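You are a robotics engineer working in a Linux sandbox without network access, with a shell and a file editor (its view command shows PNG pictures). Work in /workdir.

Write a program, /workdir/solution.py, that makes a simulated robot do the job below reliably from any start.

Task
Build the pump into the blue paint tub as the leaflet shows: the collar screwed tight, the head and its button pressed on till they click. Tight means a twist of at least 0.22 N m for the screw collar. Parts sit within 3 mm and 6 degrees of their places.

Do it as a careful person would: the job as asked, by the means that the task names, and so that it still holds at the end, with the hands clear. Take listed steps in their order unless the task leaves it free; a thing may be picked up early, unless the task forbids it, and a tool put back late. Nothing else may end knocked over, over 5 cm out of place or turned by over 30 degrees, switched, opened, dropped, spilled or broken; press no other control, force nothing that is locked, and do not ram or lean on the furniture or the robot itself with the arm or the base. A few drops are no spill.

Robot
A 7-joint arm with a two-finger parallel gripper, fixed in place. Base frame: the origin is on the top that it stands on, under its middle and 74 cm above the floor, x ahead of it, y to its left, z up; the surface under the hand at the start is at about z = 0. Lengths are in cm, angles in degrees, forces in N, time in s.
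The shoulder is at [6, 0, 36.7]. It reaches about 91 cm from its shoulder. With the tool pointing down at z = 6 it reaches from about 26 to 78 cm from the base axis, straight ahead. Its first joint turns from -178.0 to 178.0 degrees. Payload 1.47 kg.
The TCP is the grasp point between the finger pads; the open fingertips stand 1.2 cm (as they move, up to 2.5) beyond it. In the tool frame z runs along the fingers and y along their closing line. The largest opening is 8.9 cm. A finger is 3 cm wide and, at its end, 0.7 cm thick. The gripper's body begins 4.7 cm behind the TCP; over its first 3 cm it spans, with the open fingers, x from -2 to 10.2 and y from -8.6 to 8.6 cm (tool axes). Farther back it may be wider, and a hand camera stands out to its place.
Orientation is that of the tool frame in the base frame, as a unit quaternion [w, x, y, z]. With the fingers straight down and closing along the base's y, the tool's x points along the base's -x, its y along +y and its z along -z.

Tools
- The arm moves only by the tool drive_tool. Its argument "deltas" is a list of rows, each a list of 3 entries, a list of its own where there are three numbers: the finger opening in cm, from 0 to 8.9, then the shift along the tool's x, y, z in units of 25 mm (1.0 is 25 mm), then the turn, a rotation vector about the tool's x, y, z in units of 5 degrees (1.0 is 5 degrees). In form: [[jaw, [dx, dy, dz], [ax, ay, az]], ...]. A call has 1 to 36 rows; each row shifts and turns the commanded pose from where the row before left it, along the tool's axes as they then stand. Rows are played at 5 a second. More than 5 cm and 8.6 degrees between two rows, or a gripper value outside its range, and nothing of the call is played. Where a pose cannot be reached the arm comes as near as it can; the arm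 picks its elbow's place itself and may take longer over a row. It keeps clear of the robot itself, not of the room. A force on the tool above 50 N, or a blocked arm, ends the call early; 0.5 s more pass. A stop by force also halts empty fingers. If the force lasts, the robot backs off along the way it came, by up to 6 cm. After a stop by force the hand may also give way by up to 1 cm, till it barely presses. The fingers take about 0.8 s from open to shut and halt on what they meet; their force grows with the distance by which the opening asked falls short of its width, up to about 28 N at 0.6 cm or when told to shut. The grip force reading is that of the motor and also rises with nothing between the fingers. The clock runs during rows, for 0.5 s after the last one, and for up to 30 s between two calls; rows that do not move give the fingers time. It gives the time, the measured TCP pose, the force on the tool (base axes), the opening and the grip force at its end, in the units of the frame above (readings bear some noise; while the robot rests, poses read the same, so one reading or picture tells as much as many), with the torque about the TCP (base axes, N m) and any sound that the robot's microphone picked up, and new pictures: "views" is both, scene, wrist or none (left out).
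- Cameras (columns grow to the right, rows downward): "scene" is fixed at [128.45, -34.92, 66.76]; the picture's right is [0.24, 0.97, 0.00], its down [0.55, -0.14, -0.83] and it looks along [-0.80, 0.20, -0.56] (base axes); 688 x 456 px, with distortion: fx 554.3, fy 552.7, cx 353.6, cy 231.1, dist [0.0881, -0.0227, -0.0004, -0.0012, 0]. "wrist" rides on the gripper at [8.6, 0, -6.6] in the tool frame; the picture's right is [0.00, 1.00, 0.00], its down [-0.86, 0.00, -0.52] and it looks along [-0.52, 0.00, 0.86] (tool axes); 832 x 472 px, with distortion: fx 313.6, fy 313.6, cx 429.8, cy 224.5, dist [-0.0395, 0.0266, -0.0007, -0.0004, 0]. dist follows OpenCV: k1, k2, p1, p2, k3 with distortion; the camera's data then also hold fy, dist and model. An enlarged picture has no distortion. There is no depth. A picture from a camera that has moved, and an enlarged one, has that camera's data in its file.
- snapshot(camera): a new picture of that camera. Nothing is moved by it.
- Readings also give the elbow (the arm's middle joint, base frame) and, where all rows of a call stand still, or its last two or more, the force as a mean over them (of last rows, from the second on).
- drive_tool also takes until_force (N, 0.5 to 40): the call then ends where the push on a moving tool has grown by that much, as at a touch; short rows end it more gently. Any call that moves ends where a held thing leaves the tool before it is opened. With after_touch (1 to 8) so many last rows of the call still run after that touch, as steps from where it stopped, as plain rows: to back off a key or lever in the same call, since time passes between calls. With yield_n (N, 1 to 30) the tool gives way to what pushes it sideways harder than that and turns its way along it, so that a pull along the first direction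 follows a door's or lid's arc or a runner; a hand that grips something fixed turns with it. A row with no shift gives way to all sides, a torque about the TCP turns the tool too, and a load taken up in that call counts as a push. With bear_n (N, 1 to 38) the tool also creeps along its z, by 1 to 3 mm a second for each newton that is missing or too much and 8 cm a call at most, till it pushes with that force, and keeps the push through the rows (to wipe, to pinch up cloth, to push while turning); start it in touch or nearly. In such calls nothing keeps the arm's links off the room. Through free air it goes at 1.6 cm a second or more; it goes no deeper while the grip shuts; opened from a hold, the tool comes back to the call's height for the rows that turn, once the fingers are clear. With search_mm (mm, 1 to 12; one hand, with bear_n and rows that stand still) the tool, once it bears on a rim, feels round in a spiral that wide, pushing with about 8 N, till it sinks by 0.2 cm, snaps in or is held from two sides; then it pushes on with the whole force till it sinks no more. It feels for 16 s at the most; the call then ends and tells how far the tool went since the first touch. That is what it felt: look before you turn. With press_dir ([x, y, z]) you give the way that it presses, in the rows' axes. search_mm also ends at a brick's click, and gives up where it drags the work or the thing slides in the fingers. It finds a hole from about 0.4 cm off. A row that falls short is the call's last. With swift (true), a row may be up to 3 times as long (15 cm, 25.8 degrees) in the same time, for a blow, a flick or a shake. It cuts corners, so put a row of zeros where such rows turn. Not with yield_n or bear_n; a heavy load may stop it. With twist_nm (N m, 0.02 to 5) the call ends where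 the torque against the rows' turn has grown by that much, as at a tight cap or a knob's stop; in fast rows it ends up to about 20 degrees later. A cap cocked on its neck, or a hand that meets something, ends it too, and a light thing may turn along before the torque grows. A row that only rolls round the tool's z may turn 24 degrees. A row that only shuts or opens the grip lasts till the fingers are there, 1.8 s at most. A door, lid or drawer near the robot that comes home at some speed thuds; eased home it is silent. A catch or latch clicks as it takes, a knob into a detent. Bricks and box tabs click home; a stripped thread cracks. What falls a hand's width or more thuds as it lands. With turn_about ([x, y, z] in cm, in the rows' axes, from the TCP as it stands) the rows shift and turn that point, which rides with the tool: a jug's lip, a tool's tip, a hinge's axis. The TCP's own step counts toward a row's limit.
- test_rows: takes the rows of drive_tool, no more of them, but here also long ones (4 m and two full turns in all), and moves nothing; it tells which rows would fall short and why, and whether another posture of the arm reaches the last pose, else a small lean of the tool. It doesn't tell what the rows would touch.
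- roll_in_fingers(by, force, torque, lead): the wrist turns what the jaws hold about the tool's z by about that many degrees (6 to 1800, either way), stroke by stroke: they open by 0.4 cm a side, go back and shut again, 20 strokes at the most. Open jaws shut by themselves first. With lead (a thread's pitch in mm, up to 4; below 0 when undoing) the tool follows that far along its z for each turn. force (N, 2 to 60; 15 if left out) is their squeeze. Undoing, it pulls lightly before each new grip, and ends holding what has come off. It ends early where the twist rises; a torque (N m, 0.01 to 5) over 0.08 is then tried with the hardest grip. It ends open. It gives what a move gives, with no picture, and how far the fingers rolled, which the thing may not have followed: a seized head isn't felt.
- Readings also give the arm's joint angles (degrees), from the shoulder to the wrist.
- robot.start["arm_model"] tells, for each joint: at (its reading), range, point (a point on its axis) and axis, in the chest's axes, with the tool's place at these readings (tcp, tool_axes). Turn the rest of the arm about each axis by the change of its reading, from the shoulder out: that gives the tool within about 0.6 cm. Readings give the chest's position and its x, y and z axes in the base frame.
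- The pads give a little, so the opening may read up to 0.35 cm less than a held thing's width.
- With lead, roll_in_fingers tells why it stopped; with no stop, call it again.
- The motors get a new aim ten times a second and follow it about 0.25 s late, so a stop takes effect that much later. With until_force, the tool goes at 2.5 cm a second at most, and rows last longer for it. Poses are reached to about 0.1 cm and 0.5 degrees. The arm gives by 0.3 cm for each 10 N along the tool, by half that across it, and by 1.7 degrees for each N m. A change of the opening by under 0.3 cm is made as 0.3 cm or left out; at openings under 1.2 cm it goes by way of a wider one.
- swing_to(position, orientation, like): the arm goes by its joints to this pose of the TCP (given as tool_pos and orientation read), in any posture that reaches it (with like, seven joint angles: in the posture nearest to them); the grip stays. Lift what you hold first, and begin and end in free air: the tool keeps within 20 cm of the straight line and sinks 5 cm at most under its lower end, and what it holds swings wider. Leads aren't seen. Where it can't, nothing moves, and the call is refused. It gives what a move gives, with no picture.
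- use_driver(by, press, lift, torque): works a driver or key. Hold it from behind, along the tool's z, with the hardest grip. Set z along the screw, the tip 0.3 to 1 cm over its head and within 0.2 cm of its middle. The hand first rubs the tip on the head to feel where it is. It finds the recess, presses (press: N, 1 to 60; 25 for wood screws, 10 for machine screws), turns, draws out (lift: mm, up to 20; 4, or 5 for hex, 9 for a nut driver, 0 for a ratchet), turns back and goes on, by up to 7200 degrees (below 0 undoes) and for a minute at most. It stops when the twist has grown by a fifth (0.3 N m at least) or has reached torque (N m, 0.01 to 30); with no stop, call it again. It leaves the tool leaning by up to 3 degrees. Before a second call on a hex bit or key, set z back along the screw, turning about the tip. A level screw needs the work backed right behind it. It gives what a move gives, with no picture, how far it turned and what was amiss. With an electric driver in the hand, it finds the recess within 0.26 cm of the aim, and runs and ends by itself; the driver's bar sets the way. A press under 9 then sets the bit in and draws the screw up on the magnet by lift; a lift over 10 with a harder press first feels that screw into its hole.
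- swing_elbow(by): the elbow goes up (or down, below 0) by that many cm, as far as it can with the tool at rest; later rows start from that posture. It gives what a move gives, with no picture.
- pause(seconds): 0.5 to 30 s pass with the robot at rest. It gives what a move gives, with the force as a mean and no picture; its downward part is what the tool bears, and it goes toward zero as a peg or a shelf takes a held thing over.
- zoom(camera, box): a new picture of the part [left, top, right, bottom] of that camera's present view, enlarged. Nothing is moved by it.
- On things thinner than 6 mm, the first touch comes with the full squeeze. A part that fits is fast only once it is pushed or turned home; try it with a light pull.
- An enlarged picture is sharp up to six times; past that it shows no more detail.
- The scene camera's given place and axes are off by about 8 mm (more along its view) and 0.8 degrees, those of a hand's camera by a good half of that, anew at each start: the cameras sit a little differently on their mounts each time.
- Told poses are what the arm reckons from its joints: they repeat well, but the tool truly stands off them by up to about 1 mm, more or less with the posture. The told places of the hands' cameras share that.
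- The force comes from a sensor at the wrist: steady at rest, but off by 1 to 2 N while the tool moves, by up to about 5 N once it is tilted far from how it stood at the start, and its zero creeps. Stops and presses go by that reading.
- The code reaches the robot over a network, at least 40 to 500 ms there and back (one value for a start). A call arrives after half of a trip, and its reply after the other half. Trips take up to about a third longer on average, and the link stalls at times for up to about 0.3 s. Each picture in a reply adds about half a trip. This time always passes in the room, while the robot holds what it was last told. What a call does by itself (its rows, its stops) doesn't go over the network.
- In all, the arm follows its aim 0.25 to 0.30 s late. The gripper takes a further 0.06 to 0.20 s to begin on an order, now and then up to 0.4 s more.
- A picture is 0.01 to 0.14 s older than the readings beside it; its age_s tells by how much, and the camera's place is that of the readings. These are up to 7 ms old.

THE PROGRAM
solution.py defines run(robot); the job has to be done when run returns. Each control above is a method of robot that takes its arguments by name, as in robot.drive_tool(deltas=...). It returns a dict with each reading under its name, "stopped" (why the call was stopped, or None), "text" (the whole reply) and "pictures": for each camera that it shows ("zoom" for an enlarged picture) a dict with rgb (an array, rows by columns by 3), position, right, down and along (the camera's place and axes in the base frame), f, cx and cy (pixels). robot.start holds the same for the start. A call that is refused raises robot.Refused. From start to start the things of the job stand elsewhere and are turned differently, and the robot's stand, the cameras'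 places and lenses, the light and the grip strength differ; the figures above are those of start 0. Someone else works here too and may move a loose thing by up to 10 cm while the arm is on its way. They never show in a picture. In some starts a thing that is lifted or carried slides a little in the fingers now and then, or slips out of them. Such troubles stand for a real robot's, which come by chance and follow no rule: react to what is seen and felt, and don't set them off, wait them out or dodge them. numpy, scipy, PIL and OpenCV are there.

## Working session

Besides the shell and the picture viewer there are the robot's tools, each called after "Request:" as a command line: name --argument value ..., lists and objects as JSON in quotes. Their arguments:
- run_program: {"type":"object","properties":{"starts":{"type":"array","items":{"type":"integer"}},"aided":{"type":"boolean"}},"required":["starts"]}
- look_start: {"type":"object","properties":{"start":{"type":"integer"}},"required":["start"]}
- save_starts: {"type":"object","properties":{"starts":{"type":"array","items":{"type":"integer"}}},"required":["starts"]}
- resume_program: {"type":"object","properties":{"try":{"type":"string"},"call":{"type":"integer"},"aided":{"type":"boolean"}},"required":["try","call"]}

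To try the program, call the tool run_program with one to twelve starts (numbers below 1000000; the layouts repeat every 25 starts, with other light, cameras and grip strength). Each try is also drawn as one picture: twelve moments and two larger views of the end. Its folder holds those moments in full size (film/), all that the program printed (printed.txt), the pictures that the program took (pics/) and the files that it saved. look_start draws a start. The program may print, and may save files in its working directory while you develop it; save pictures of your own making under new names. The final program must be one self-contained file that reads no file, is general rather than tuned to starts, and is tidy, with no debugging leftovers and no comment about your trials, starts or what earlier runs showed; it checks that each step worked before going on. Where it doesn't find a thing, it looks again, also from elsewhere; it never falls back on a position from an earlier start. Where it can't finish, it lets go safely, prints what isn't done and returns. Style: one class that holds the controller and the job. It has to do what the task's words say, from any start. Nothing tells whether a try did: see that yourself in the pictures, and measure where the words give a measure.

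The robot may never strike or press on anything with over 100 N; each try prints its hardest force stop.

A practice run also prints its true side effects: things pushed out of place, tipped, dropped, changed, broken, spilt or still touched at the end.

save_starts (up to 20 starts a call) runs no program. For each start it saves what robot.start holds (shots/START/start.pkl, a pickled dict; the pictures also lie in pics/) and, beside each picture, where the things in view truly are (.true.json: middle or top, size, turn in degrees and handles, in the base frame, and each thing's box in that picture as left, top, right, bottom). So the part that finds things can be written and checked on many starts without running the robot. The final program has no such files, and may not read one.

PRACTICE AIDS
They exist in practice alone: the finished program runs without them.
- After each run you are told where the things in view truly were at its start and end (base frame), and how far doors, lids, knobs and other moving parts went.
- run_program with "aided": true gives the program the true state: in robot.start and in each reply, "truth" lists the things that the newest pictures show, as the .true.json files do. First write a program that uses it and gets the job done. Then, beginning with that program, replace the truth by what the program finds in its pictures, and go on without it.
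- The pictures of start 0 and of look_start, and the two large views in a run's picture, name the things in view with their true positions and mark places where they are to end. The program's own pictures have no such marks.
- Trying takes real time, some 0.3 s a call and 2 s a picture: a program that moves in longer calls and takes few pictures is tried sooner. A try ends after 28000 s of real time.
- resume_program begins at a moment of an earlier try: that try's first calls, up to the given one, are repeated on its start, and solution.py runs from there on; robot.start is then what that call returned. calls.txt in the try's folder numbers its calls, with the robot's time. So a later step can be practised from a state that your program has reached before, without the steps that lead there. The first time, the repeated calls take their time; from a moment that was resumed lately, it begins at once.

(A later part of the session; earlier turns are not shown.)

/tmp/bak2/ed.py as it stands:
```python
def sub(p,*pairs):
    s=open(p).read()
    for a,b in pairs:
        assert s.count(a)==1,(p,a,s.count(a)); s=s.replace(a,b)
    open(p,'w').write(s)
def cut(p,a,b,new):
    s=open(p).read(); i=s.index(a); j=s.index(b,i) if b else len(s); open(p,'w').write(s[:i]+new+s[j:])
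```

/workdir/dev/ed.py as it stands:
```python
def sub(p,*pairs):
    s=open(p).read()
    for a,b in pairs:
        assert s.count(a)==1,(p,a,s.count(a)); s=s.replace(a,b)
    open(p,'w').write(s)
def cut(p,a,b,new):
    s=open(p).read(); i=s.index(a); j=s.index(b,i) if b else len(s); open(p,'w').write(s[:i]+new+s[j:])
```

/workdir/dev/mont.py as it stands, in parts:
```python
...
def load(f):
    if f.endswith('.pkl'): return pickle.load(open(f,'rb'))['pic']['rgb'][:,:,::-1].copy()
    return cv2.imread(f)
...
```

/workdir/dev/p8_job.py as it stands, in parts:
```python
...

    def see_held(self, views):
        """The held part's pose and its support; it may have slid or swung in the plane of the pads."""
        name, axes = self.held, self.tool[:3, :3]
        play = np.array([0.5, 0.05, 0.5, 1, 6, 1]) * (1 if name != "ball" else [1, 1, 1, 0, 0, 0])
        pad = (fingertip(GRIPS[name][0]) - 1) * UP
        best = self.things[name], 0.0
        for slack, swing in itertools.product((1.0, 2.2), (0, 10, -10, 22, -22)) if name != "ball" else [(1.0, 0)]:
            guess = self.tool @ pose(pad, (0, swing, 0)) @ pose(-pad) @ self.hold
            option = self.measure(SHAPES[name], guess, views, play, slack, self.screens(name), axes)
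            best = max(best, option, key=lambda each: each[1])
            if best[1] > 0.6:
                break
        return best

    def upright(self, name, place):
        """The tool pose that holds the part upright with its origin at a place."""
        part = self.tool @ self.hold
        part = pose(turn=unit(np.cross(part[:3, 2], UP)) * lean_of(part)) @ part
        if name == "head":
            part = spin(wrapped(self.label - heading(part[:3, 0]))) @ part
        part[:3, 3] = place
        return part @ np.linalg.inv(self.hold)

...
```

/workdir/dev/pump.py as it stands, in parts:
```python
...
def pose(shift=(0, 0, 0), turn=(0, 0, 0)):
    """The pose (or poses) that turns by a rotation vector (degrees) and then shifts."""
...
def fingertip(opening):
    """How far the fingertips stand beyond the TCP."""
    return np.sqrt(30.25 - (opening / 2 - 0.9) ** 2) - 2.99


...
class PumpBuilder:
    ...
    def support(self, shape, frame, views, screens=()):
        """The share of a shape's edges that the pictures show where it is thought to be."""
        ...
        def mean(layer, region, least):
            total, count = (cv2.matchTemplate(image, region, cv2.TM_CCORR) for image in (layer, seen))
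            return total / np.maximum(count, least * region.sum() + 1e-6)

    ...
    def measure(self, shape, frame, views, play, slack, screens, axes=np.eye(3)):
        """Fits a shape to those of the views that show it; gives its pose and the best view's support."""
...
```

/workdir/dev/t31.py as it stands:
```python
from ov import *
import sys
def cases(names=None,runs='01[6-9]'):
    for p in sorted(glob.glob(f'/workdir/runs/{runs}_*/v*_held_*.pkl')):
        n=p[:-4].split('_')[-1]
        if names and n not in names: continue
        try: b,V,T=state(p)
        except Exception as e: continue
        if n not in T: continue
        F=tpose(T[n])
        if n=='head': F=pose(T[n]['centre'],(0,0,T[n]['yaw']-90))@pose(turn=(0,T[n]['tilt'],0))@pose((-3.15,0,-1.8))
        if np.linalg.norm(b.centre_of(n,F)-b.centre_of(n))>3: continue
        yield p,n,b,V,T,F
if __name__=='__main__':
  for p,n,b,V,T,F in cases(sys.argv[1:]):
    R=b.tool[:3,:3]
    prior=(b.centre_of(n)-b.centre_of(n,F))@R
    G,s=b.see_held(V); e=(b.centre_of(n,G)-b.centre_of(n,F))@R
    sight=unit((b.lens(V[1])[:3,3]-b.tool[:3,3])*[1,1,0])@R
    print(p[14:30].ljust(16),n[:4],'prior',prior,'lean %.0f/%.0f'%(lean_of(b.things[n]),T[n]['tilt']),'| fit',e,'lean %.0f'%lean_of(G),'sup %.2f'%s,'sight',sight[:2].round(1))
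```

```bash
cd /workdir/dev; export OMP_NUM_THREADS=1; (timeout 570 python t32.py 0 barrel bush) & (timeout 570 python t32.py 0 head collar sleeve); wait; cat > t33.py <<'EOF'
import pickle,glob,numpy as np
np.set_printoptions(precision=2,suppress=True,linewidth=160)
res=[r for f in glob.glob('/tmp/h_*.pkl') for r in pickle.load(open(f,'rb'))]
def cost(e): return np.hypot(e[0],np.radians(e[2])*2)
def old(H):
    best=None
    for k in (4,5,6,7):
        if best is None or max(H[k][1])>max(best[1]): best=H[k]
        if max(best[1])>.6: break
    return best
def new(m,agg):
    def f(H):
        pen=np.array([0,m,m,2*m,2*m,2*m,2*m,2*m])
        return H[int(np.argmax([agg(h[1]) for h in H]-pen))]
    return f
mix=lambda s:.7*s[0]+.3*s[1]
rules={'old':old,'H0':lambda H:H[0]}
for m in(0,.02,.04,.06): rules['max%.2f'%m]=new(m,max); rules['mix%.2f'%m]=new(m,mix); rules['w%.2f'%m]=new(m,lambda s:s[0])
for n in('ball','spring','piston','button','barrel','bush','head','collar','sleeve'):
    print(n)
    for k,f in rules.items():
        if n not in('ball','spring','piston') and k[:3] not in('old','mix'): continue
        line='  %-8s'%k
        for kind in('none','z','x','swing'):
            E=[f(r[4])[0] for r in res if r[1]==n and r[2]==kind]
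            if E: c=np.array([cost(e) for e in E]); line+=' | %s %.2f max %.2f >.3:%d dz %.2f'%(kind,c.mean(),c.max(),(c>.3).sum(),np.abs([e[1] for e in E]).max())
        print(line)
EOF
python t33.py
```

```text
ball
  old      | none 0.15 max 0.75 >.3:2 dz 0.63 | z 0.23 max 0.92 >.3:7 dz 1.22 | x 0.18 max 0.93 >.3:5 dz 0.62
  H0       | none 0.09 max 0.32 >.3:1 dz 0.73 | z 0.12 max 0.39 >.3:3 dz 0.57 | x 0.51 max 0.84 >.3:27 dz 0.84
  max0.00  | none 0.17 max 1.66 >.3:1 dz 0.49 | z 0.18 max 0.70 >.3:4 dz 1.19 | x 0.25 max 1.66 >.3:7 dz 1.14
  mix0.00  | none 0.12 max 0.71 >.3:1 dz 1.22 | z 0.14 max 0.70 >.3:2 dz 0.80 | x 0.27 max 1.27 >.3:10 dz 1.77
  w0.00    | none 0.17 max 1.66 >.3:1 dz 0.49 | z 0.26 max 1.57 >.3:6 dz 1.19 | x 0.34 max 1.66 >.3:10 dz 1.77
  max0.02  | none 0.16 max 1.66 >.3:1 dz 0.49 | z 0.17 max 0.70 >.3:4 dz 1.19 | x 0.29 max 1.66 >.3:10 dz 1.14
  mix0.02  | none 0.12 max 0.71 >.3:1 dz 1.33 | z 0.13 max 0.70 >.3:2 dz 0.80 | x 0.29 max 1.27 >.3:11 dz 1.77
  w0.02    | none 0.15 max 1.66 >.3:1 dz 1.33 | z 0.26 max 1.57 >.3:6 dz 1.19 | x 0.36 max 1.66 >.3:11 dz 1.77
  max0.04  | none 0.16 max 1.66 >.3:1 dz 0.49 | z 0.15 max 0.70 >.3:4 dz 1.19 | x 0.32 max 1.66 >.3:11 dz 1.14
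  mix0.04  | none 0.10 max 0.32 >.3:1 dz 1.33 | z 0.13 max 0.70 >.3:2 dz 0.80 | x 0.27 max 0.73 >.3:11 dz 1.77
  w0.04    | none 0.15 max 1.66 >.3:1 dz 1.33 | z 0.20 max 1.34 >.3:6 dz 1.19 | x 0.36 max 1.66 >.3:11 dz 1.77
  max0.06  | none 0.16 max 1.66 >.3:2 dz 0.73 | z 0.13 max 0.58 >.3:3 dz 1.19 | x 0.37 max 1.66 >.3:14 dz 1.14
  mix0.06  | none 0.09 max 0.32 >.3:1 dz 1.33 | z 0.11 max 0.58 >.3:2 dz 0.80 | x 0.30 max 0.84 >.3:13 dz 1.77
  w0.06    | none 0.16 max 1.66 >.3:2 dz 1.33 | z 0.18 max 1.34 >.3:5 dz 1.19 | x 0.37 max 1.66 >.3:12 dz 1.77
spring
  old      | none 0.26 max 0.65 >.3:8 dz 1.10 | z 0.28 max 0.86 >.3:7 dz 0.83 | x 0.24 max 0.69 >.3:5 dz 0.79 | swing 0.44 max 0.86 >.3:20 dz 1.19
  H0       | none 0.17 max 0.68 >.3:3 dz 0.55 | z 0.28 max 0.88 >.3:9 dz 1.15 | x 0.48 max 0.91 >.3:19 dz 0.90 | swing 0.35 max 0.58 >.3:14 dz 0.52
  max0.00  | none 0.24 max 0.65 >.3:6 dz 0.38 | z 0.24 max 0.74 >.3:6 dz 1.17 | x 0.29 max 1.29 >.3:6 dz 0.81 | swing 0.34 max 1.06 >.3:12 dz 0.99
  mix0.00  | none 0.28 max 0.65 >.3:9 dz 0.67 | z 0.27 max 0.69 >.3:6 dz 1.17 | x 0.27 max 0.84 >.3:7 dz 0.81 | swing 0.33 max 0.86 >.3:12 dz 0.99
  w0.00    | none 0.24 max 0.65 >.3:6 dz 0.38 | z 0.25 max 0.74 >.3:6 dz 1.17 | x 0.29 max 1.29 >.3:6 dz 0.81 | swing 0.34 max 0.86 >.3:12 dz 0.99
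  max0.02  | none 0.23 max 0.68 >.3:5 dz 0.50 | z 0.23 max 0.74 >.3:5 dz 1.07 | x 0.30 max 1.29 >.3:7 dz 0.81 | swing 0.34 max 1.06 >.3:12 dz 0.99
  mix0.02  | none 0.27 max 0.72 >.3:9 dz 0.67 | z 0.26 max 0.74 >.3:6 dz 1.17 | x 0.27 max 0.81 >.3:7 dz 0.81 | swing 0.33 max 0.86 >.3:12 dz 0.99
  w0.02    | none 0.24 max 0.68 >.3:6 dz 0.50 | z 0.23 max 0.74 >.3:5 dz 1.07 | x 0.29 max 1.29 >.3:6 dz 0.81 | swing 0.34 max 0.86 >.3:12 dz 0.99
  max0.04  | none 0.21 max 0.68 >.3:5 dz 0.50 | z 0.23 max 0.74 >.3:5 dz 1.15 | x 0.31 max 1.29 >.3:8 dz 0.81 | swing 0.32 max 0.78 >.3:11 dz 0.99
  mix0.04  | none 0.27 max 0.68 >.3:9 dz 0.67 | z 0.26 max 0.74 >.3:6 dz 1.07 | x 0.27 max 0.81 >.3:8 dz 0.81 | swing 0.32 max 0.86 >.3:11 dz 0.69
  w0.04    | none 0.22 max 0.68 >.3:6 dz 0.50 | z 0.24 max 0.74 >.3:5 dz 1.15 | x 0.30 max 1.29 >.3:7 dz 0.81 | swing 0.34 max 0.86 >.3:12 dz 0.99
  max0.06  | none 0.20 max 0.68 >.3:4 dz 0.50 | z 0.23 max 0.74 >.3:5 dz 1.15 | x 0.31 max 0.90 >.3:9 dz 0.81 | swing 0.31 max 0.78 >.3:10 dz 0.57
  mix0.06  | none 0.22 max 0.68 >.3:6 dz 0.50 | z 0.26 max 0.74 >.3:6 dz 1.07 | x 0.33 max 0.90 >.3:10 dz 0.81 | swing 0.32 max 0.86 >.3:11 dz 0.69
  w0.06    | none 0.22 max 0.68 >.3:6 dz 0.50 | z 0.23 max 0.74 >.3:5 dz 1.15 | x 0.30 max 0.90 >.3:8 dz 0.81 | swing 0.33 max 0.86 >.3:11 dz 0.57
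piston
  old      | none 0.15 max 0.37 >.3:3 dz 0.45 | z 0.17 max 0.84 >.3:3 dz 1.13 | x 0.17 max 0.46 >.3:3 dz 0.47 | swing 0.24 max 0.89 >.3:6 dz 0.53
  H0       | none 0.13 max 0.30 >.3:1 dz 1.99 | z 0.20 max 1.06 >.3:3 dz 3.06 | x 0.52 max 0.89 >.3:21 dz 1.99 | swing 0.39 max 0.60 >.3:17 dz 1.99
  max0.00  | none 0.14 max 0.48 >.3:2 dz 0.20 | z 0.17 max 0.84 >.3:2 dz 1.13 | x 0.22 max 0.71 >.3:7 dz 0.31 | swing 0.15 max 0.52 >.3:3 dz 0.23
  mix0.00  | none 0.15 max 0.48 >.3:2 dz 0.17 | z 0.18 max 0.84 >.3:4 dz 1.13 | x 0.19 max 0.49 >.3:5 dz 0.31 | swing 0.15 max 0.48 >.3:2 dz 0.21
  w0.00    | none 0.14 max 0.48 >.3:2 dz 0.20 | z 0.20 max 0.84 >.3:4 dz 1.13 | x 0.22 max 0.71 >.3:6 dz 0.47 | swing 0.22 max 1.03 >.3:5 dz 0.56
  max0.02  | none 0.15 max 0.48 >.3:2 dz 0.20 | z 0.17 max 0.84 >.3:2 dz 1.13 | x 0.26 max 0.71 >.3:9 dz 0.31 | swing 0.15 max 0.52 >.3:3 dz 0.23
  mix0.02  | none 0.15 max 0.48 >.3:2 dz 0.17 | z 0.19 max 0.84 >.3:4 dz 1.13 | x 0.19 max 0.49 >.3:5 dz 0.31 | swing 0.15 max 0.48 >.3:2 dz 0.21
  w0.02    | none 0.15 max 0.48 >.3:2 dz 0.20 | z 0.19 max 0.84 >.3:3 dz 1.13 | x 0.22 max 0.71 >.3:6 dz 0.31 | swing 0.22 max 1.03 >.3:5 dz 0.56
  max0.04  | none 0.13 max 0.30 >.3:1 dz 0.16 | z 0.17 max 0.84 >.3:2 dz 1.13 | x 0.30 max 0.71 >.3:11 dz 0.37 | swing 0.15 max 0.52 >.3:3 dz 0.23
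  mix0.04  | none 0.14 max 0.47 >.3:2 dz 0.17 | z 0.18 max 0.84 >.3:3 dz 1.13 | x 0.19 max 0.49 >.3:5 dz 0.31 | swing 0.15 max 0.48 >.3:2 dz 0.21
  w0.04    | none 0.13 max 0.48 >.3:1 dz 0.16 | z 0.18 max 0.84 >.3:3 dz 1.13 | x 0.21 max 0.71 >.3:6 dz 0.31 | swing 0.22 max 1.03 >.3:5 dz 0.56
  max0.06  | none 0.13 max 0.30 >.3:1 dz 0.50 | z 0.17 max 0.84 >.3:2 dz 1.13 | x 0.34 max 0.79 >.3:13 dz 0.38 | swing 0.15 max 0.52 >.3:3 dz 0.23
  mix0.06  | none 0.13 max 0.30 >.3:1 dz 0.17 | z 0.13 max 0.45 >.3:1 dz 0.48 | x 0.19 max 0.49 >.3:5 dz 0.31 | swing 0.15 max 0.48 >.3:2 dz 0.21
  w0.06    | none 0.13 max 0.30 >.3:1 dz 0.50 | z 0.18 max 0.84 >.3:3 dz 1.13 | x 0.22 max 0.71 >.3:7 dz 0.31 | swing 0.22 max 1.03 >.3:6 dz 0.56
button
  old      | none 0.10 max 0.20 >.3:0 dz 0.25 | z 0.13 max 0.28 >.3:0 dz 0.32 | x 0.11 max 0.21 >.3:0 dz 0.23 | swing 0.12 max 0.34 >.3:1 dz 0.31
  mix0.00  | none 0.10 max 0.18 >.3:0 dz 0.26 | z 0.10 max 0.18 >.3:0 dz 0.25 | x 0.11 max 0.19 >.3:0 dz 0.21 | swing 0.11 max 0.34 >.3:1 dz 0.24
  mix0.02  | none 0.09 max 0.18 >.3:0 dz 0.24 | z 0.10 max 0.18 >.3:0 dz 0.25 | x 0.11 max 0.19 >.3:0 dz 0.21 | swing 0.11 max 0.34 >.3:1 dz 0.24
  mix0.04  | none 0.09 max 0.18 >.3:0 dz 0.24 | z 0.10 max 0.18 >.3:0 dz 0.25 | x 0.14 max 0.60 >.3:1 dz 0.35 | swing 0.11 max 0.34 >.3:1 dz 0.24
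  mix0.06  | none 0.09 max 0.18 >.3:0 dz 0.24 | z 0.10 max 0.18 >.3:0 dz 0.25 | x 0.15 max 0.60 >.3:1 dz 0.35 | swing 0.11 max 0.34 >.3:1 dz 0.24
barrel
  old      | none 0.12 max 0.54 >.3:1 dz 0.22 | z 0.26 max 0.96 >.3:7 dz 1.08 | x 0.10 max 0.19 >.3:0 dz 0.21 | swing 0.16 max 0.83 >.3:2 dz 0.54
  mix0.00  | none 0.11 max 0.26 >.3:0 dz 0.21 | z 0.21 max 0.96 >.3:4 dz 1.08 | x 0.10 max 0.18 >.3:0 dz 0.21 | swing 0.11 max 0.25 >.3:0 dz 0.20
  mix0.02  | none 0.11 max 0.26 >.3:0 dz 0.21 | z 0.21 max 0.96 >.3:4 dz 1.08 | x 0.10 max 0.18 >.3:0 dz 0.21 | swing 0.11 max 0.25 >.3:0 dz 0.20
  mix0.04  | none 0.11 max 0.26 >.3:0 dz 0.17 | z 0.21 max 0.96 >.3:4 dz 1.08 | x 0.10 max 0.18 >.3:0 dz 0.21 | swing 0.11 max 0.25 >.3:0 dz 0.20
  mix0.06  | none 0.11 max 0.26 >.3:0 dz 0.17 | z 0.21 max 0.96 >.3:4 dz 1.08 | x 0.10 max 0.18 >.3:0 dz 0.21 | swing 0.11 max 0.25 >.3:0 dz 0.20
bush
  old      | none 0.11 max 0.22 >.3:0 dz 0.20 | z 0.11 max 0.22 >.3:0 dz 0.20 | x 0.11 max 0.22 >.3:0 dz 0.19 | swing 0.12 max 0.30 >.3:1 dz 0.19
  mix0.00  | none 0.11 max 0.22 >.3:0 dz 0.17 | z 0.11 max 0.22 >.3:0 dz 0.18 | x 0.11 max 0.22 >.3:0 dz 0.19 | swing 0.12 max 0.22 >.3:0 dz 0.19
  mix0.02  | none 0.10 max 0.14 >.3:0 dz 0.17 | z 0.10 max 0.22 >.3:0 dz 0.18 | x 0.11 max 0.22 >.3:0 dz 0.19 | swing 0.12 max 0.22 >.3:0 dz 0.19
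  mix0.04  | none 0.10 max 0.14 >.3:0 dz 0.17 | z 0.10 max 0.22 >.3:0 dz 0.18 | x 0.11 max 0.22 >.3:0 dz 0.19 | swing 0.12 max 0.22 >.3:0 dz 0.19
  mix0.06  | none 0.10 max 0.14 >.3:0 dz 0.20 | z 0.10 max 0.22 >.3:0 dz 0.20 | x 0.11 max 0.22 >.3:0 dz 0.19 | swing 0.12 max 0.22 >.3:0 dz 0.19
head
  old      | none 0.10 max 0.29 >.3:0 dz 0.13 | z 0.14 max 0.52 >.3:1 dz 0.59 | x 0.10 max 0.29 >.3:0 dz 0.13 | swing 0.12 max 0.28 >.3:0 dz 0.13
  mix0.00  | none 0.11 max 0.29 >.3:0 dz 0.13 | z 0.11 max 0.28 >.3:0 dz 0.13 | x 0.10 max 0.29 >.3:0 dz 0.13 | swing 0.10 max 0.28 >.3:0 dz 0.13
  mix0.02  | none 0.11 max 0.29 >.3:0 dz 0.13 | z 0.11 max 0.28 >.3:0 dz 0.13 | x 0.10 max 0.29 >.3:0 dz 0.13 | swing 0.10 max 0.28 >.3:0 dz 0.13
  mix0.04  | none 0.11 max 0.29 >.3:0 dz 0.13 | z 0.11 max 0.28 >.3:0 dz 0.13 | x 0.10 max 0.29 >.3:0 dz 0.13 | swing 0.10 max 0.28 >.3:0 dz 0.13
  mix0.06  | none 0.11 max 0.29 >.3:0 dz 0.13 | z 0.11 max 0.28 >.3:0 dz 0.13 | x 0.10 max 0.29 >.3:0 dz 0.13 | swing 0.10 max 0.28 >.3:0 dz 0.13
collar
  old      | none 0.10 max 0.20 >.3:0 dz 0.16 | z 0.12 max 0.47 >.3:1 dz 0.56 | x 0.10 max 0.19 >.3:0 dz 0.17 | swing 0.12 max 0.27 >.3:0 dz 0.16
  mix0.00  | none 0.11 max 0.27 >.3:0 dz 0.16 | z 0.10 max 0.20 >.3:0 dz 0.17 | x 0.10 max 0.19 >.3:0 dz 0.17 | swing 0.11 max 0.27 >.3:0 dz 0.16
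  mix0.02  | none 0.10 max 0.27 >.3:0 dz 0.16 | z 0.10 max 0.20 >.3:0 dz 0.17 | x 0.10 max 0.19 >.3:0 dz 0.17 | swing 0.11 max 0.27 >.3:0 dz 0.16
  mix0.04  | none 0.09 max 0.19 >.3:0 dz 0.23 | z 0.10 max 0.20 >.3:0 dz 0.23 | x 0.10 max 0.19 >.3:0 dz 0.17 | swing 0.11 max 0.27 >.3:0 dz 0.16
  mix0.06  | none 0.09 max 0.19 >.3:0 dz 0.23 | z 0.09 max 0.20 >.3:0 dz 0.23 | x 0.10 max 0.19 >.3:0 dz 0.17 | swing 0.11 max 0.27 >.3:0 dz 0.16
sleeve
  old      | none 0.11 max 0.21 >.3:0 dz 0.16 | z 0.12 max 0.26 >.3:0 dz 0.36 | x 0.11 max 0.27 >.3:0 dz 0.16 | swing 0.11 max 0.23 >.3:0 dz 0.16
  mix0.00  | none 0.11 max 0.19 >.3:0 dz 0.14 | z 0.10 max 0.19 >.3:0 dz 0.14 | x 0.12 max 0.24 >.3:0 dz 0.15 | swing 0.11 max 0.23 >.3:0 dz 0.16
  mix0.02  | none 0.10 max 0.19 >.3:0 dz 0.14 | z 0.11 max 0.19 >.3:0 dz 0.14 | x 0.12 max 0.24 >.3:0 dz 0.15 | swing 0.11 max 0.23 >.3:0 dz 0.16
  mix0.04  | none 0.10 max 0.19 >.3:0 dz 0.14 | z 0.10 max 0.19 >.3:0 dz 0.14 | x 0.12 max 0.24 >.3:0 dz 0.15 | swing 0.11 max 0.23 >.3:0 dz 0.16
  mix0.06  | none 0.10 max 0.19 >.3:0 dz 0.14 | z 0.10 max 0.19 >.3:0 dz 0.14 | x 0.12 max 0.24 >.3:0 dz 0.15 | swing 0.11 max 0.23 >.3:0 dz 0.16
```

```bash
cd /workdir/dev; cat >> t33.py <<'EOF'
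print()
def new2(m1,m2,agg):
    def f(H):
        pen=np.array([0,m1,m1,m2,m2,m2,m2,m2])
        return H[int(np.argmax([agg(h[1]) for h in H]-pen))]
    return f
for n in('ball','spring','piston','barrel'):
    print(n)
    for m1,m2 in((.03,.1),(.05,.1),(.05,.15),(.05,.2),(.1,.15),(.1,.2),(.1,.25)):
      for agg,an in((mix,'mix'),(np.mean,'mean')):
        f=new2(m1,m2,agg); line='  %.2f %.2f %-4s'%(m1,m2,an)
        for kind in('none','z','x','swing'):
            E=[f(r[4])[0] for r in res if r[1]==n and r[2]==kind]
            if E: c=np.array([cost(e) for e in E]); dz=np.abs([e[1] for e in E]); line+=' | %s %.2f max %.2f >.3:%d dz>.3:%d'%(kind,c.mean(),c.max(),(c>.3).sum(),(dz>.3).sum())
        print(line)
EOF
python t33.py | sed -n '/^$/,$p'
```

```text
ball
  0.03 0.10 mix  | none 0.09 max 0.32 >.3:1 dz>.3:2 | z 0.11 max 0.70 >.3:1 dz>.3:2 | x 0.33 max 0.84 >.3:15 dz>.3:10
  0.03 0.10 mean | none 0.10 max 0.32 >.3:1 dz>.3:3 | z 0.10 max 0.31 >.3:1 dz>.3:2 | x 0.34 max 0.84 >.3:14 dz>.3:10
  0.05 0.10 mix  | none 0.10 max 0.32 >.3:1 dz>.3:2 | z 0.13 max 0.70 >.3:2 dz>.3:3 | x 0.28 max 0.84 >.3:12 dz>.3:8
  0.05 0.10 mean | none 0.09 max 0.32 >.3:1 dz>.3:2 | z 0.12 max 0.58 >.3:2 dz>.3:3 | x 0.30 max 0.84 >.3:13 dz>.3:9
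  0.05 0.15 mix  | none 0.09 max 0.32 >.3:1 dz>.3:3 | z 0.10 max 0.39 >.3:1 dz>.3:3 | x 0.34 max 0.84 >.3:15 dz>.3:10
  0.05 0.15 mean | none 0.09 max 0.32 >.3:1 dz>.3:2 | z 0.10 max 0.31 >.3:1 dz>.3:3 | x 0.38 max 0.84 >.3:17 dz>.3:13
  0.05 0.20 mix  | none 0.09 max 0.32 >.3:1 dz>.3:3 | z 0.10 max 0.39 >.3:1 dz>.3:5 | x 0.37 max 0.84 >.3:16 dz>.3:11
  0.05 0.20 mean | none 0.09 max 0.32 >.3:1 dz>.3:2 | z 0.10 max 0.39 >.3:2 dz>.3:6 | x 0.43 max 0.84 >.3:20 dz>.3:15
  0.10 0.15 mix  | none 0.09 max 0.32 >.3:1 dz>.3:2 | z 0.11 max 0.58 >.3:2 dz>.3:4 | x 0.28 max 0.84 >.3:12 dz>.3:7
  0.10 0.15 mean | none 0.09 max 0.32 >.3:1 dz>.3:2 | z 0.11 max 0.58 >.3:1 dz>.3:3 | x 0.33 max 0.84 >.3:15 dz>.3:7
  0.10 0.20 mix  | none 0.10 max 0.32 >.3:1 dz>.3:2 | z 0.09 max 0.39 >.3:1 dz>.3:4 | x 0.36 max 0.84 >.3:16 dz>.3:9
  0.10 0.20 mean | none 0.09 max 0.32 >.3:1 dz>.3:2 | z 0.10 max 0.39 >.3:1 dz>.3:6 | x 0.37 max 0.84 >.3:17 dz>.3:8
  0.10 0.25 mix  | none 0.09 max 0.32 >.3:1 dz>.3:2 | z 0.10 max 0.39 >.3:1 dz>.3:5 | x 0.37 max 0.84 >.3:16 dz>.3:9
  0.10 0.25 mean | none 0.09 max 0.32 >.3:1 dz>.3:2 | z 0.10 max 0.39 >.3:1 dz>.3:7 | x 0.46 max 0.84 >.3:22 dz>.3:10
spring
  0.03 0.10 mix  | none 0.24 max 0.68 >.3:7 dz>.3:4 | z 0.23 max 0.74 >.3:5 dz>.3:6 | x 0.33 max 0.90 >.3:10 dz>.3:6 | swing 0.32 max 0.86 >.3:11 dz>.3:5
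  0.03 0.10 mean | none 0.22 max 0.72 >.3:5 dz>.3:3 | z 0.27 max 0.74 >.3:6 dz>.3:6 | x 0.36 max 0.90 >.3:12 dz>.3:6 | swing 0.32 max 1.06 >.3:11 dz>.3:4
  0.05 0.10 mix  | none 0.24 max 0.68 >.3:7 dz>.3:4 | z 0.26 max 0.74 >.3:6 dz>.3:7 | x 0.31 max 0.90 >.3:9 dz>.3:5 | swing 0.32 max 0.86 >.3:11 dz>.3:5
  0.05 0.10 mean | none 0.24 max 0.68 >.3:6 dz>.3:4 | z 0.27 max 0.74 >.3:6 dz>.3:6 | x 0.35 max 0.90 >.3:11 dz>.3:5 | swing 0.32 max 1.06 >.3:11 dz>.3:4
  0.05 0.15 mix  | none 0.19 max 0.68 >.3:4 dz>.3:2 | z 0.21 max 0.74 >.3:4 dz>.3:6 | x 0.36 max 0.90 >.3:13 dz>.3:6 | swing 0.34 max 0.86 >.3:12 dz>.3:4
  0.05 0.15 mean | none 0.18 max 0.68 >.3:4 dz>.3:3 | z 0.21 max 0.74 >.3:5 dz>.3:7 | x 0.39 max 0.90 >.3:14 dz>.3:8 | swing 0.33 max 0.57 >.3:12 dz>.3:4
  0.05 0.20 mix  | none 0.19 max 0.68 >.3:4 dz>.3:2 | z 0.19 max 0.74 >.3:4 dz>.3:8 | x 0.43 max 0.90 >.3:16 dz>.3:8 | swing 0.33 max 0.62 >.3:12 dz>.3:2
  0.05 0.20 mean | none 0.17 max 0.68 >.3:3 dz>.3:4 | z 0.18 max 0.74 >.3:3 dz>.3:7 | x 0.42 max 0.90 >.3:15 dz>.3:10 | swing 0.33 max 0.57 >.3:12 dz>.3:3
  0.10 0.15 mix  | none 0.21 max 0.68 >.3:5 dz>.3:4 | z 0.26 max 0.74 >.3:6 dz>.3:9 | x 0.34 max 0.90 >.3:11 dz>.3:7 | swing 0.33 max 0.86 >.3:12 dz>.3:3
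  0.10 0.15 mean | none 0.20 max 0.68 >.3:5 dz>.3:3 | z 0.24 max 0.74 >.3:6 dz>.3:10 | x 0.38 max 0.90 >.3:13 dz>.3:7 | swing 0.33 max 0.58 >.3:12 dz>.3:3
  0.10 0.20 mix  | none 0.18 max 0.68 >.3:4 dz>.3:3 | z 0.19 max 0.74 >.3:4 dz>.3:9 | x 0.42 max 0.90 >.3:15 dz>.3:7 | swing 0.33 max 0.58 >.3:12 dz>.3:2
  0.10 0.20 mean | none 0.17 max 0.68 >.3:3 dz>.3:3 | z 0.21 max 0.74 >.3:5 dz>.3:9 | x 0.40 max 0.90 >.3:14 dz>.3:7 | swing 0.33 max 0.58 >.3:12 dz>.3:2
  0.10 0.25 mix  | none 0.17 max 0.68 >.3:3 dz>.3:3 | z 0.18 max 0.74 >.3:3 dz>.3:10 | x 0.43 max 0.90 >.3:15 dz>.3:7 | swing 0.33 max 0.58 >.3:12 dz>.3:2
  0.10 0.25 mean | none 0.17 max 0.68 >.3:3 dz>.3:3 | z 0.18 max 0.74 >.3:3 dz>.3:10 | x 0.44 max 0.90 >.3:16 dz>.3:8 | swing 0.33 max 0.58 >.3:12 dz>.3:2
piston
  0.03 0.10 mix  | none 0.14 max 0.47 >.3:2 dz>.3:0 | z 0.13 max 0.45 >.3:1 dz>.3:1 | x 0.19 max 0.49 >.3:5 dz>.3:1 | swing 0.15 max 0.48 >.3:3 dz>.3:0
  0.03 0.10 mean | none 0.14 max 0.47 >.3:2 dz>.3:0 | z 0.12 max 0.30 >.3:1 dz>.3:1 | x 0.21 max 0.71 >.3:6 dz>.3:2 | swing 0.14 max 0.48 >.3:1 dz>.3:0
  0.05 0.10 mix  | none 0.14 max 0.47 >.3:2 dz>.3:0 | z 0.15 max 0.46 >.3:2 dz>.3:2 | x 0.19 max 0.49 >.3:5 dz>.3:1 | swing 0.15 max 0.48 >.3:2 dz>.3:0
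  0.05 0.10 mean | none 0.14 max 0.47 >.3:2 dz>.3:0 | z 0.13 max 0.45 >.3:1 dz>.3:1 | x 0.21 max 0.71 >.3:6 dz>.3:2 | swing 0.14 max 0.48 >.3:1 dz>.3:0
  0.05 0.15 mix  | none 0.13 max 0.30 >.3:1 dz>.3:0 | z 0.12 max 0.30 >.3:1 dz>.3:2 | x 0.24 max 0.71 >.3:8 dz>.3:4 | swing 0.17 max 0.51 >.3:4 dz>.3:0
  0.05 0.15 mean | none 0.13 max 0.30 >.3:1 dz>.3:0 | z 0.13 max 0.30 >.3:1 dz>.3:1 | x 0.25 max 0.71 >.3:8 dz>.3:3 | swing 0.14 max 0.48 >.3:2 dz>.3:0
  0.05 0.20 mix  | none 0.13 max 0.30 >.3:1 dz>.3:1 | z 0.12 max 0.30 >.3:1 dz>.3:2 | x 0.25 max 0.71 >.3:8 dz>.3:4 | swing 0.18 max 0.51 >.3:4 dz>.3:1
  0.05 0.20 mean | none 0.12 max 0.30 >.3:1 dz>.3:0 | z 0.12 max 0.30 >.3:1 dz>.3:1 | x 0.27 max 0.71 >.3:10 dz>.3:4 | swing 0.17 max 0.51 >.3:3 dz>.3:2
  0.10 0.15 mix  | none 0.13 max 0.30 >.3:1 dz>.3:0 | z 0.15 max 0.46 >.3:2 dz>.3:2 | x 0.20 max 0.49 >.3:6 dz>.3:1 | swing 0.17 max 0.51 >.3:3 dz>.3:0
  0.10 0.15 mean | none 0.13 max 0.30 >.3:1 dz>.3:0 | z 0.13 max 0.45 >.3:1 dz>.3:2 | x 0.22 max 0.71 >.3:7 dz>.3:2 | swing 0.14 max 0.48 >.3:1 dz>.3:0
  0.10 0.20 mix  | none 0.13 max 0.30 >.3:1 dz>.3:1 | z 0.12 max 0.30 >.3:1 dz>.3:2 | x 0.24 max 0.71 >.3:8 dz>.3:2 | swing 0.17 max 0.51 >.3:4 dz>.3:0
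  0.10 0.20 mean | none 0.13 max 0.30 >.3:1 dz>.3:0 | z 0.13 max 0.30 >.3:1 dz>.3:2 | x 0.25 max 0.71 >.3:8 dz>.3:3 | swing 0.16 max 0.51 >.3:3 dz>.3:0
  0.10 0.25 mix  | none 0.13 max 0.30 >.3:1 dz>.3:1 | z 0.12 max 0.30 >.3:1 dz>.3:2 | x 0.26 max 0.71 >.3:9 dz>.3:4 | swing 0.19 max 0.52 >.3:5 dz>.3:0
  0.10 0.25 mean | none 0.13 max 0.30 >.3:1 dz>.3:1 | z 0.12 max 0.30 >.3:1 dz>.3:2 | x 0.29 max 0.71 >.3:11 dz>.3:4 | swing 0.17 max 0.51 >.3:3 dz>.3:1
barrel
  0.03 0.10 mix  | none 0.11 max 0.26 >.3:0 dz>.3:0 | z 0.21 max 0.96 >.3:4 dz>.3:1 | x 0.10 max 0.18 >.3:0 dz>.3:0 | swing 0.11 max 0.25 >.3:0 dz>.3:0
  0.03 0.10 mean | none 0.11 max 0.26 >.3:0 dz>.3:0 | z 0.21 max 0.96 >.3:4 dz>.3:1 | x 0.10 max 0.18 >.3:0 dz>.3:0 | swing 0.11 max 0.25 >.3:0 dz>.3:0
  0.05 0.10 mix  | none 0.11 max 0.26 >.3:0 dz>.3:0 | z 0.21 max 0.96 >.3:4 dz>.3:1 | x 0.10 max 0.18 >.3:0 dz>.3:0 | swing 0.11 max 0.25 >.3:0 dz>.3:0
  0.05 0.10 mean | none 0.11 max 0.26 >.3:0 dz>.3:0 | z 0.21 max 0.96 >.3:4 dz>.3:1 | x 0.10 max 0.18 >.3:0 dz>.3:0 | swing 0.11 max 0.25 >.3:0 dz>.3:0
  0.05 0.15 mix  | none 0.11 max 0.26 >.3:0 dz>.3:0 | z 0.21 max 0.96 >.3:4 dz>.3:1 | x 0.10 max 0.18 >.3:0 dz>.3:0 | swing 0.11 max 0.25 >.3:0 dz>.3:0
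  0.05 0.15 mean | none 0.11 max 0.26 >.3:0 dz>.3:0 | z 0.21 max 0.96 >.3:4 dz>.3:1 | x 0.10 max 0.18 >.3:0 dz>.3:0 | swing 0.11 max 0.25 >.3:0 dz>.3:0
  0.05 0.20 mix  | none 0.11 max 0.26 >.3:0 dz>.3:0 | z 0.22 max 0.96 >.3:4 dz>.3:1 | x 0.10 max 0.18 >.3:0 dz>.3:0 | swing 0.11 max 0.25 >.3:0 dz>.3:0
  0.05 0.20 mean | none 0.12 max 0.55 >.3:1 dz>.3:0 | z 0.35 max 3.42 >.3:4 dz>.3:2 | x 0.11 max 0.26 >.3:0 dz>.3:1 | swing 0.11 max 0.25 >.3:0 dz>.3:0
  0.10 0.15 mix  | none 0.10 max 0.26 >.3:0 dz>.3:0 | z 0.21 max 0.96 >.3:4 dz>.3:1 | x 0.10 max 0.18 >.3:0 dz>.3:0 | swing 0.11 max 0.25 >.3:0 dz>.3:0
  0.10 0.15 mean | none 0.11 max 0.26 >.3:0 dz>.3:0 | z 0.21 max 0.96 >.3:4 dz>.3:1 | x 0.10 max 0.18 >.3:0 dz>.3:0 | swing 0.11 max 0.25 >.3:0 dz>.3:0
  0.10 0.20 mix  | none 0.11 max 0.26 >.3:0 dz>.3:0 | z 0.21 max 0.96 >.3:4 dz>.3:1 | x 0.10 max 0.18 >.3:0 dz>.3:0 | swing 0.11 max 0.25 >.3:0 dz>.3:0
  0.10 0.20 mean | none 0.12 max 0.55 >.3:1 dz>.3:0 | z 0.21 max 0.96 >.3:4 dz>.3:1 | x 0.11 max 0.26 >.3:0 dz>.3:1 | swing 0.11 max 0.25 >.3:0 dz>.3:0
  0.10 0.25 mix  | none 0.11 max 0.26 >.3:0 dz>.3:0 | z 0.24 max 0.96 >.3:4 dz>.3:1 | x 0.10 max 0.18 >.3:0 dz>.3:0 | swing 0.11 max 0.25 >.3:0 dz>.3:0
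  0.10 0.25 mean | none 0.12 max 0.55 >.3:1 dz>.3:0 | z 0.48 max 3.42 >.3:6 dz>.3:2 | x 0.11 max 0.26 >.3:0 dz>.3:1 | swing 0.11 max 0.31 >.3:1 dz>.3:0
```

```bash
cd /workdir/dev; python - <<'EOF'
from ed import *
cut('p8_job.py','    def see_held(self, views):','    def upright(self','''    def see_held(self, views):
        """The held part's pose and its support: as it was gripped, unless it plainly slid or swung between the pads."""
        name, best = self.held, (-1.0, None, 0.0)
        shape, screens, pad = SHAPES[name], self.screens(name), (fingertip(GRIPS[name][0]) - 1) * UP
        fast, sunk = [0.01, 0.05, 0.01, 0, 0, 0], [0.01, 0.05, 0.5, 0, 0, 0]
        free = [0.5, 0.05, 0.5] + ([0, 0, 0] if name == "ball" else [1, 6, 1])
        trials = [(0.0, fast, 0, 0), (0.05, sunk, 1.0, 0), (0.05, sunk, 2.2, 0), (0.15, free, 0, 0)]
        trials += [(0.15, free, slack, swing) for slack in (1.0, 2.2) for swing in (0, 10, -10, 22, -22)]
        for handicap, play, slack, swing in trials:
            if best[0] < 0.85 - handicap - abs(swing) / 100 and not (swing and name == "ball"):
                guess = self.tool @ pose(pad, (0, swing, 0)) @ pose(-pad) @ self.hold
                frame, shown = self.measure(shape, guess, views, play, slack, screens, self.tool[:3, :3])
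                score = np.dot([0.7, 0.3], [self.support(shape, frame, [view], screens) for view in views])
                best = max(best, (score - handicap, frame, shown), key=lambda each: each[0])
        return best[1:]

''')
EOF
OMP_NUM_THREADS=1 python t31.py ball spring piston barrel | sort -k2,2 -s | awk '{print}' | cut -c1-125 | python -c "
import sys,re,numpy as np
for l in sys.stdin:
    v=[np.array(x.split(),float) for x in re.findall(r'\[([^\]]*)\]',l)[:2]]
    sup=float(re.search(r'sup (\S+)',l).group(1)); le=re.search(r'lean \d+/(\d+).*lean (\d+)',l)
    if np.abs(v[1]).max()>.25 or sup<.5 or ('ball' not in l and abs(int(le.group(1))%170-int(le.group(2)))>2): print(l,end='')
"
```

```text
016_start5/v012_ ball prior [0.05 0.01 0.17] lean 0/12 | fit [ 0.05  0.02 -1.33] lean 0 sup 0.46 sight [1.  0.1]
017_start32/v020 ball prior [-0.18  0.11 -0.07] lean 0/0 | fit [-0.18  0.09 -0.07] lean 0 sup 0.46 sight [ 1. -0.]
017_start5/v012_ ball prior [0.05 0.03 0.26] lean 0/2 | fit [ 0.05 -0.01 -0.09] lean 0 sup 0.47 sight [1. 0.]
018_start12/v025 ball prior [-0.46  0.03  0.65] lean 0/22 | fit [-0.46  0.04  0.65] lean 0 sup 0.39 sight [-1.   0.1]
018_start12/v026 ball prior [-0.25 -0.01  0.35] lean 0/44 | fit [-0.25  0.01  0.35] lean 0 sup 0.56 sight [-0.8  0.1]
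018_start27/v023 ball prior [-0.07 -0.1   0.14] lean 0/11 | fit [-0.07 -0.08  0.14] lean 0 sup 0.41 sight [1.  0.1]
018_start27/v024 ball prior [-0.03 -0.06  0.09] lean 0/15 | fit [-0.03 -0.06  0.09] lean 0 sup 0.39 sight [0.9 0.1]
017_start32/v014 barr prior [ 0.33  0.02 -0.44] lean 0/1 | fit [ 0.01 -0.05 -0.29] lean 3 sup 0.79 sight [ 0.5 -0. ]
017_start44/v033 pist prior [-0.24 -0.06 -0.11] lean 0/5 | fit [-0.24 -0.08 -0.11] lean 0 sup 0.67 sight [1.  0.1]
016_start0/v030_ spri prior [-0.36  0.01  0.42] lean 0/0 | fit [-0.36  0.03  0.42] lean 0 sup 0.75 sight [ 0.  -0.5]
016_start5/v022_ spri prior [-0.13 -0.03  0.08] lean 0/180 | fit [-0.13 -0.09  0.08] lean 0 sup 0.64 sight [1.  0.1]
017_start44/v018 spri prior [-0.19  0.09  0.13] lean 0/1 | fit [-0.42 -0.02  0.25] lean 1 sup 0.83 sight [ 1. -0.]
017_start44/v019 spri prior [-0.26 -0.08 -0.02] lean 0/2 | fit [-0.26 -0.06 -0.02] lean 0 sup 0.82 sight [ 1. -0.]
018_start11/v030 spri prior [ 0.28 -0.05  0.52] lean 0/7 | fit [-0.15 -0.06  0.22] lean 10 sup 0.82 sight [1.  0.1]
018_start27/v037 spri prior [-0.23  0.02  0.05] lean 0/178 | fit [0.04 0.04 0.05] lean 0 sup 0.81 sight [ 0.  -0.6]
018_start8/v036_ spri prior [-0.09  0.07 -0.13] lean 0/176 | fit [-0.09  0.02 -0.13] lean 0 sup 0.68 sight [0.3 0.8]
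019_start38/v018 spri prior [-0.03 -0.07 -0.02] lean 0/0 | fit [-0.03 -0.09 -1.04] lean 0 sup 0.83 sight [ 1.  -0.1]
019_start40/v018 spri prior [ 0.02 -0.06 -0.02] lean 0/0 | fit [-0.33 -0.11  0.17] lean 2 sup 0.75 sight [1.  0.1]
019_start40/v019 spri prior [-0.31 -0.08  0.42] lean 0/19 | fit [-0.31 -0.11  0.43] lean 0 sup 0.75 sight [0.9 0.1]
019_start43/v018 spri prior [ 0.01 -0.02  0.01] lean 0/0 | fit [-0.48  0.05 -0.07] lean 8 sup 0.77 sight [ 1. -0.]
```

```bash
cd /workdir/dev; python - <<'EOF'
from ed import *
sub('p8_job.py',("""                best = max(best, (score - handicap, frame, shown), key=lambda each: each[0])
""","""                handicap += 0.15 * max(0.0, frame[2, 3] - self.things[name][2, 3])
                handicap *= 1.8 if LOOKS[name][0] == "steel" else 1  # gleams make false edges
                best = max(best, (score - handicap, frame, shown), key=lambda each: each[0])
"""))
EOF
cat > flt.py <<'EOF'
import sys,re,numpy as np
for l in sys.stdin:
    v=[np.array(x.split(),float) for x in re.findall(r'\[([^\]]*)\]',l)[:2]]
    sup=float(re.search(r'sup (\S+)',l).group(1)); le=re.search(r'lean \d+/(\d+).*lean (\d+)',l)
    if np.abs(v[1]).max()>.25 or sup<.5 or ('ball' not in l and abs(int(le.group(1))%170-int(le.group(2)))>2): print(l,end='')
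EOF
OMP_NUM_THREADS=1 python t31.py | sort -k2,2 -s | python flt.py
```

```text
016_start5/v012_ ball prior [0.05 0.01 0.17] lean 0/12 | fit [0.05 0.04 0.17] lean 0 sup 0.40 sight [1.  0.1]
017_start32/v020 ball prior [-0.18  0.11 -0.07] lean 0/0 | fit [-0.18  0.09 -0.07] lean 0 sup 0.46 sight [ 1. -0.]
017_start5/v012_ ball prior [0.05 0.03 0.26] lean 0/2 | fit [0.05 0.05 0.26] lean 0 sup 0.33 sight [1. 0.]
018_start12/v024 ball prior [0.14 0.03 0.14] lean 0/0 | fit [0.14 0.03 0.14] lean 0 sup 0.43 sight [-1.   0.1]
018_start12/v025 ball prior [-0.46  0.03  0.65] lean 0/22 | fit [-0.46  0.04  0.65] lean 0 sup 0.39 sight [-1.   0.1]
018_start12/v026 ball prior [-0.25 -0.01  0.35] lean 0/44 | fit [-0.25  0.01  0.35] lean 0 sup 0.56 sight [-0.8  0.1]
018_start27/v023 ball prior [-0.07 -0.1   0.14] lean 0/11 | fit [-0.07 -0.08  0.14] lean 0 sup 0.41 sight [1.  0.1]
018_start27/v024 ball prior [-0.03 -0.06  0.09] lean 0/15 | fit [-0.03 -0.06  0.09] lean 0 sup 0.39 sight [0.9 0.1]
017_start32/v014 barr prior [ 0.33  0.02 -0.44] lean 0/1 | fit [ 0.01 -0.05 -0.29] lean 3 sup 0.79 sight [ 0.5 -0. ]
017_start44/v033 pist prior [-0.24 -0.06 -0.11] lean 0/5 | fit [-0.24 -0.08 -0.11] lean 0 sup 0.67 sight [1.  0.1]
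019_start41/v025 pist prior [0.07 0.13 0.5 ] lean 0/7 | fit [0.07 0.15 0.5 ] lean 0 sup 0.58 sight [1.  0.1]
017_start44/v057 slee prior [ 0.    0.02 -0.  ] lean 0/180 | fit [ 0.   -0.04 -0.08] lean 0 sup 0.67 sight [1.  0.1]
019_start38/v047 slee prior [-0.04  0.02 -0.1 ] lean 0/180 | fit [-0.04 -0.11 -0.1 ] lean 0 sup 0.78 sight [ 0.9 -0.1]
016_start0/v030_ spri prior [-0.36  0.01  0.42] lean 0/0 | fit [-0.36  0.03  0.42] lean 0 sup 0.75 sight [ 0.  -0.5]
016_start1/v013_ spri prior [-0.02  0.06  0.12] lean 0/0 | fit [-0.02  0.01  0.12] lean 0 sup 0.48 sight [0.8 0.1]
016_start5/v022_ spri prior [-0.13 -0.03  0.08] lean 0/180 | fit [-0.13 -0.09  0.08] lean 0 sup 0.64 sight [1.  0.1]
017_start44/v019 spri prior [-0.26 -0.08 -0.02] lean 0/2 | fit [-0.26 -0.06 -0.02] lean 0 sup 0.82 sight [ 1. -0.]
018_start11/v030 spri prior [ 0.28 -0.05  0.52] lean 0/7 | fit [ 0.28 -0.09  0.52] lean 0 sup 0.55 sight [1.  0.1]
018_start27/v037 spri prior [-0.23  0.02  0.05] lean 0/178 | fit [-0.23  0.05  0.05] lean 0 sup 0.59 sight [ 0.  -0.6]
018_start8/v036_ spri prior [-0.09  0.07 -0.13] lean 0/176 | fit [-0.09  0.02 -0.13] lean 0 sup 0.68 sight [0.3 0.8]
019_start40/v018 spri prior [ 0.02 -0.06 -0.02] lean 0/0 | fit [ 0.02 -0.08 -0.02] lean 0 sup 0.47 sight [1.  0.1]
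019_start40/v019 spri prior [-0.31 -0.08  0.42] lean 0/19 | fit [-0.31 -0.11  0.43] lean 0 sup 0.75 sight [0.9 0.1]
```

```bash
cd /workdir/runs/019_start42; ls; ls film; sed -n '488,502p' calls.txt | cut -c1-250; sed -n '1,12p' log.txt | cut -c1-200
```

```text
calls.txt
film
film.png
log.txt
pics
printed.txt
solution.py
start.pkl
v001_survey.pkl
v002_begin_barrel.pkl
v003_loc_barrel.pkl
v003_loc_barrel_0.jpg
v004_plan_barrel.pkl
v005_pick_barrel.pkl
v005_pick_barrel_0.jpg
v006_loc_barrel.pkl
v006_loc_barrel_0.jpg
v007_plan_barrel.pkl
v008_pick_barrel.pkl
v008_pick_barrel_0.jpg
v009_held_barrel.pkl
v009_held_barrel_0.jpg
v009_held_barrel_1.jpg
v010_seat_barrel.pkl
v010_seat_barrel_0.jpg
v010_seat_barrel_1.jpg
v011_begin_ball.pkl
v012_loc_ball.pkl
v012_loc_ball_0.jpg
v013_plan_ball.pkl
v014_pick_ball.pkl
v014_pick_ball_0.jpg
v015_held_ball.pkl
v015_held_ball_0.jpg
v015_held_ball_1.jpg
v016_bore_ball.pkl
v016_bore_ball_0.jpg
v017_begin_spring.pkl
v018_loc_spring.pkl
v018_loc_spring_0.jpg
v019_plan_spring.pkl
v020_pick_spring.pkl
v020_pick_spring_0.jpg
v021_held_spring.pkl
v021_held_spring_0.jpg
v021_held_spring_1.jpg
v022_bore_spring.pkl
v022_bore_spring_0.jpg
v023_begin_piston.pkl
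v024_loc_piston.pkl
v024_loc_piston_0.jpg
v025_plan_piston.pkl
v026_pick_piston.pkl
v026_pick_piston_0.jpg
v027_held_piston.pkl
v027_held_piston_0.jpg
v027_held_piston_1.jpg
v028_seat_piston.pkl
v028_seat_piston_0.jpg
v028_seat_piston_1.jpg
v029_begin_bush.pkl
v030_loc_bush.pkl
v030_loc_bush_0.jpg
v031_plan_bush.pkl
v032_pick_bush.pkl
v032_pick_bush_0.jpg
v033_held_bush.pkl
v033_held_bush_0.jpg
v033_held_bush_1.jpg
v034_seat_bush.pkl
v034_seat_bush_0.jpg
v034_seat_bush_1.jpg
v035_begin_collar.pkl
v036_loc_collar.pkl
v036_loc_collar_0.jpg
v037_plan_collar.pkl
v038_pick_collar.pkl
v038_pick_collar_0.jpg
v039_held_collar.pkl
v039_held_collar_0.jpg
v039_held_collar_1.jpg
v040_seat_collar.pkl
v040_seat_collar_0.jpg
v040_seat_collar_1.jpg
v041_seat_collar.pkl
v041_seat_collar_0.jpg
v041_seat_collar_1.jpg
v042_begin_sleeve.pkl
v043_loc_sleeve.pkl
v043_loc_sleeve_0.jpg
v044_plan_sleeve.pkl
v045_pick_sleeve.pkl
v045_pick_sleeve_0.jpg
v046_held_sleeve.pkl
v046_held_sleeve_0.jpg
v046_held_sleeve_1.jpg
v047_seat_sleeve.pkl
v047_seat_sleeve_0.jpg
v047_seat_sleeve_1.jpg
v048_begin_head.pkl
v049_loc_head.pkl
v049_loc_head_0.jpg
v050_plan_head.pkl
v051_pick_head.pkl
v051_pick_head_0.jpg
v052_held_head.pkl
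v052_held_head_0.jpg
v052_held_head_1.jpg
v053_seat_head.pkl
v053_seat_head_0.jpg
v053_seat_head_1.jpg
v054_seat_head.pkl
v054_seat_head_0.jpg
v054_seat_head_1.jpg
v055_begin_button.pkl
v056_loc_button.pkl
v056_loc_button_0.jpg
v057_plan_button.pkl
v058_pick_button.pkl
v058_pick_button_0.jpg
v059_begin_button.pkl
v060_loc_button.pkl
v060_loc_button_0.jpg
v061_plan_button.pkl
v062_pick_button.pkl
v062_pick_button_0.jpg
v063_held_button.pkl
v063_held_button_0.jpg
v063_held_button_1.jpg
v064_seat_button.pkl
v064_seat_button_0.jpg
v064_seat_button_1.jpg
v065_seat_button.pkl
v065_seat_button_0.jpg
v065_seat_button_1.jpg
v066_spout.pkl
v066_spout_0.jpg
00_0s.png
01_37s.png
02_62s.png
03_127s.png
04_181s.png
05_251s.png
06_309s.png
07_427s.png
08_596s.png
09_793s.png
10_881s.png
11_986s.png
488 843.5 s swing_to
489 845.0 s pause
490 845.4 s zoom
491 847.0 s drive_tool
492 848.1 s drive_tool
493 849.2 s drive_tool
494 851.9 s drive_tool
495 853.1 s drive_tool
496 854.3 s drive_tool
497 855.4 s drive_tool
498 856.9 s drive_tool
499 858.7 s drive_tool
500 860.5 s drive_tool
501 864.6 s drive_tool
502 865.0 s zoom
[16|27|27|v1] tuned [0.97 0.81 0.92 0.77 0.95]
   REFUSED swing_to it found no way there; nothing moved [-110.  -28.   -3.  116.   -1.   92.  -30.] [-115.  -72.   -3.  123.    7.  116.  -32.] [ 4. -9. 56.]
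[38|67|128|v1] survey 6 views; mounts [-0.29  0.13  0.24 -0.14  0.32 -0.33] [-0.28 -0.2   1.1  -0.34 -0.14 -0.09]
    tub err [-0.1  -0.03  0.03] lean 0/0
[38|67|129|v2] == barrel
   stack ['scene'] [0. 0.] 0.81 err [-0.1  -0.03  0.03] 
[48|114|168|v3] locate barrel 1.32 ['0.84@85', '0.83@85', '0.27@89'] [30.34 10.78  0.91] err [-0.08 -0.03  0.03] lean 85/85
   plan barrel direct  NONE 0.5s
   plan barrel REGRASP  lean 100 [0.   1.36 7.84] 1.4s
[52|123|178|v5] pick barrel sup 0.88 d 0.01 err [-0.07 -0.04  0.03] lean 85/85 tool lean 15
[75|164|226|v6] locate barrel 1.27 ['0.80@84', '0.13@87', '0.12@88'] [71.23  4.1   0.86] err [-0.1  -0.12  0.02] lean 84/85
   plan barrel direct  lean 70 [ 0.    0.99 11.41] 0.6s
```

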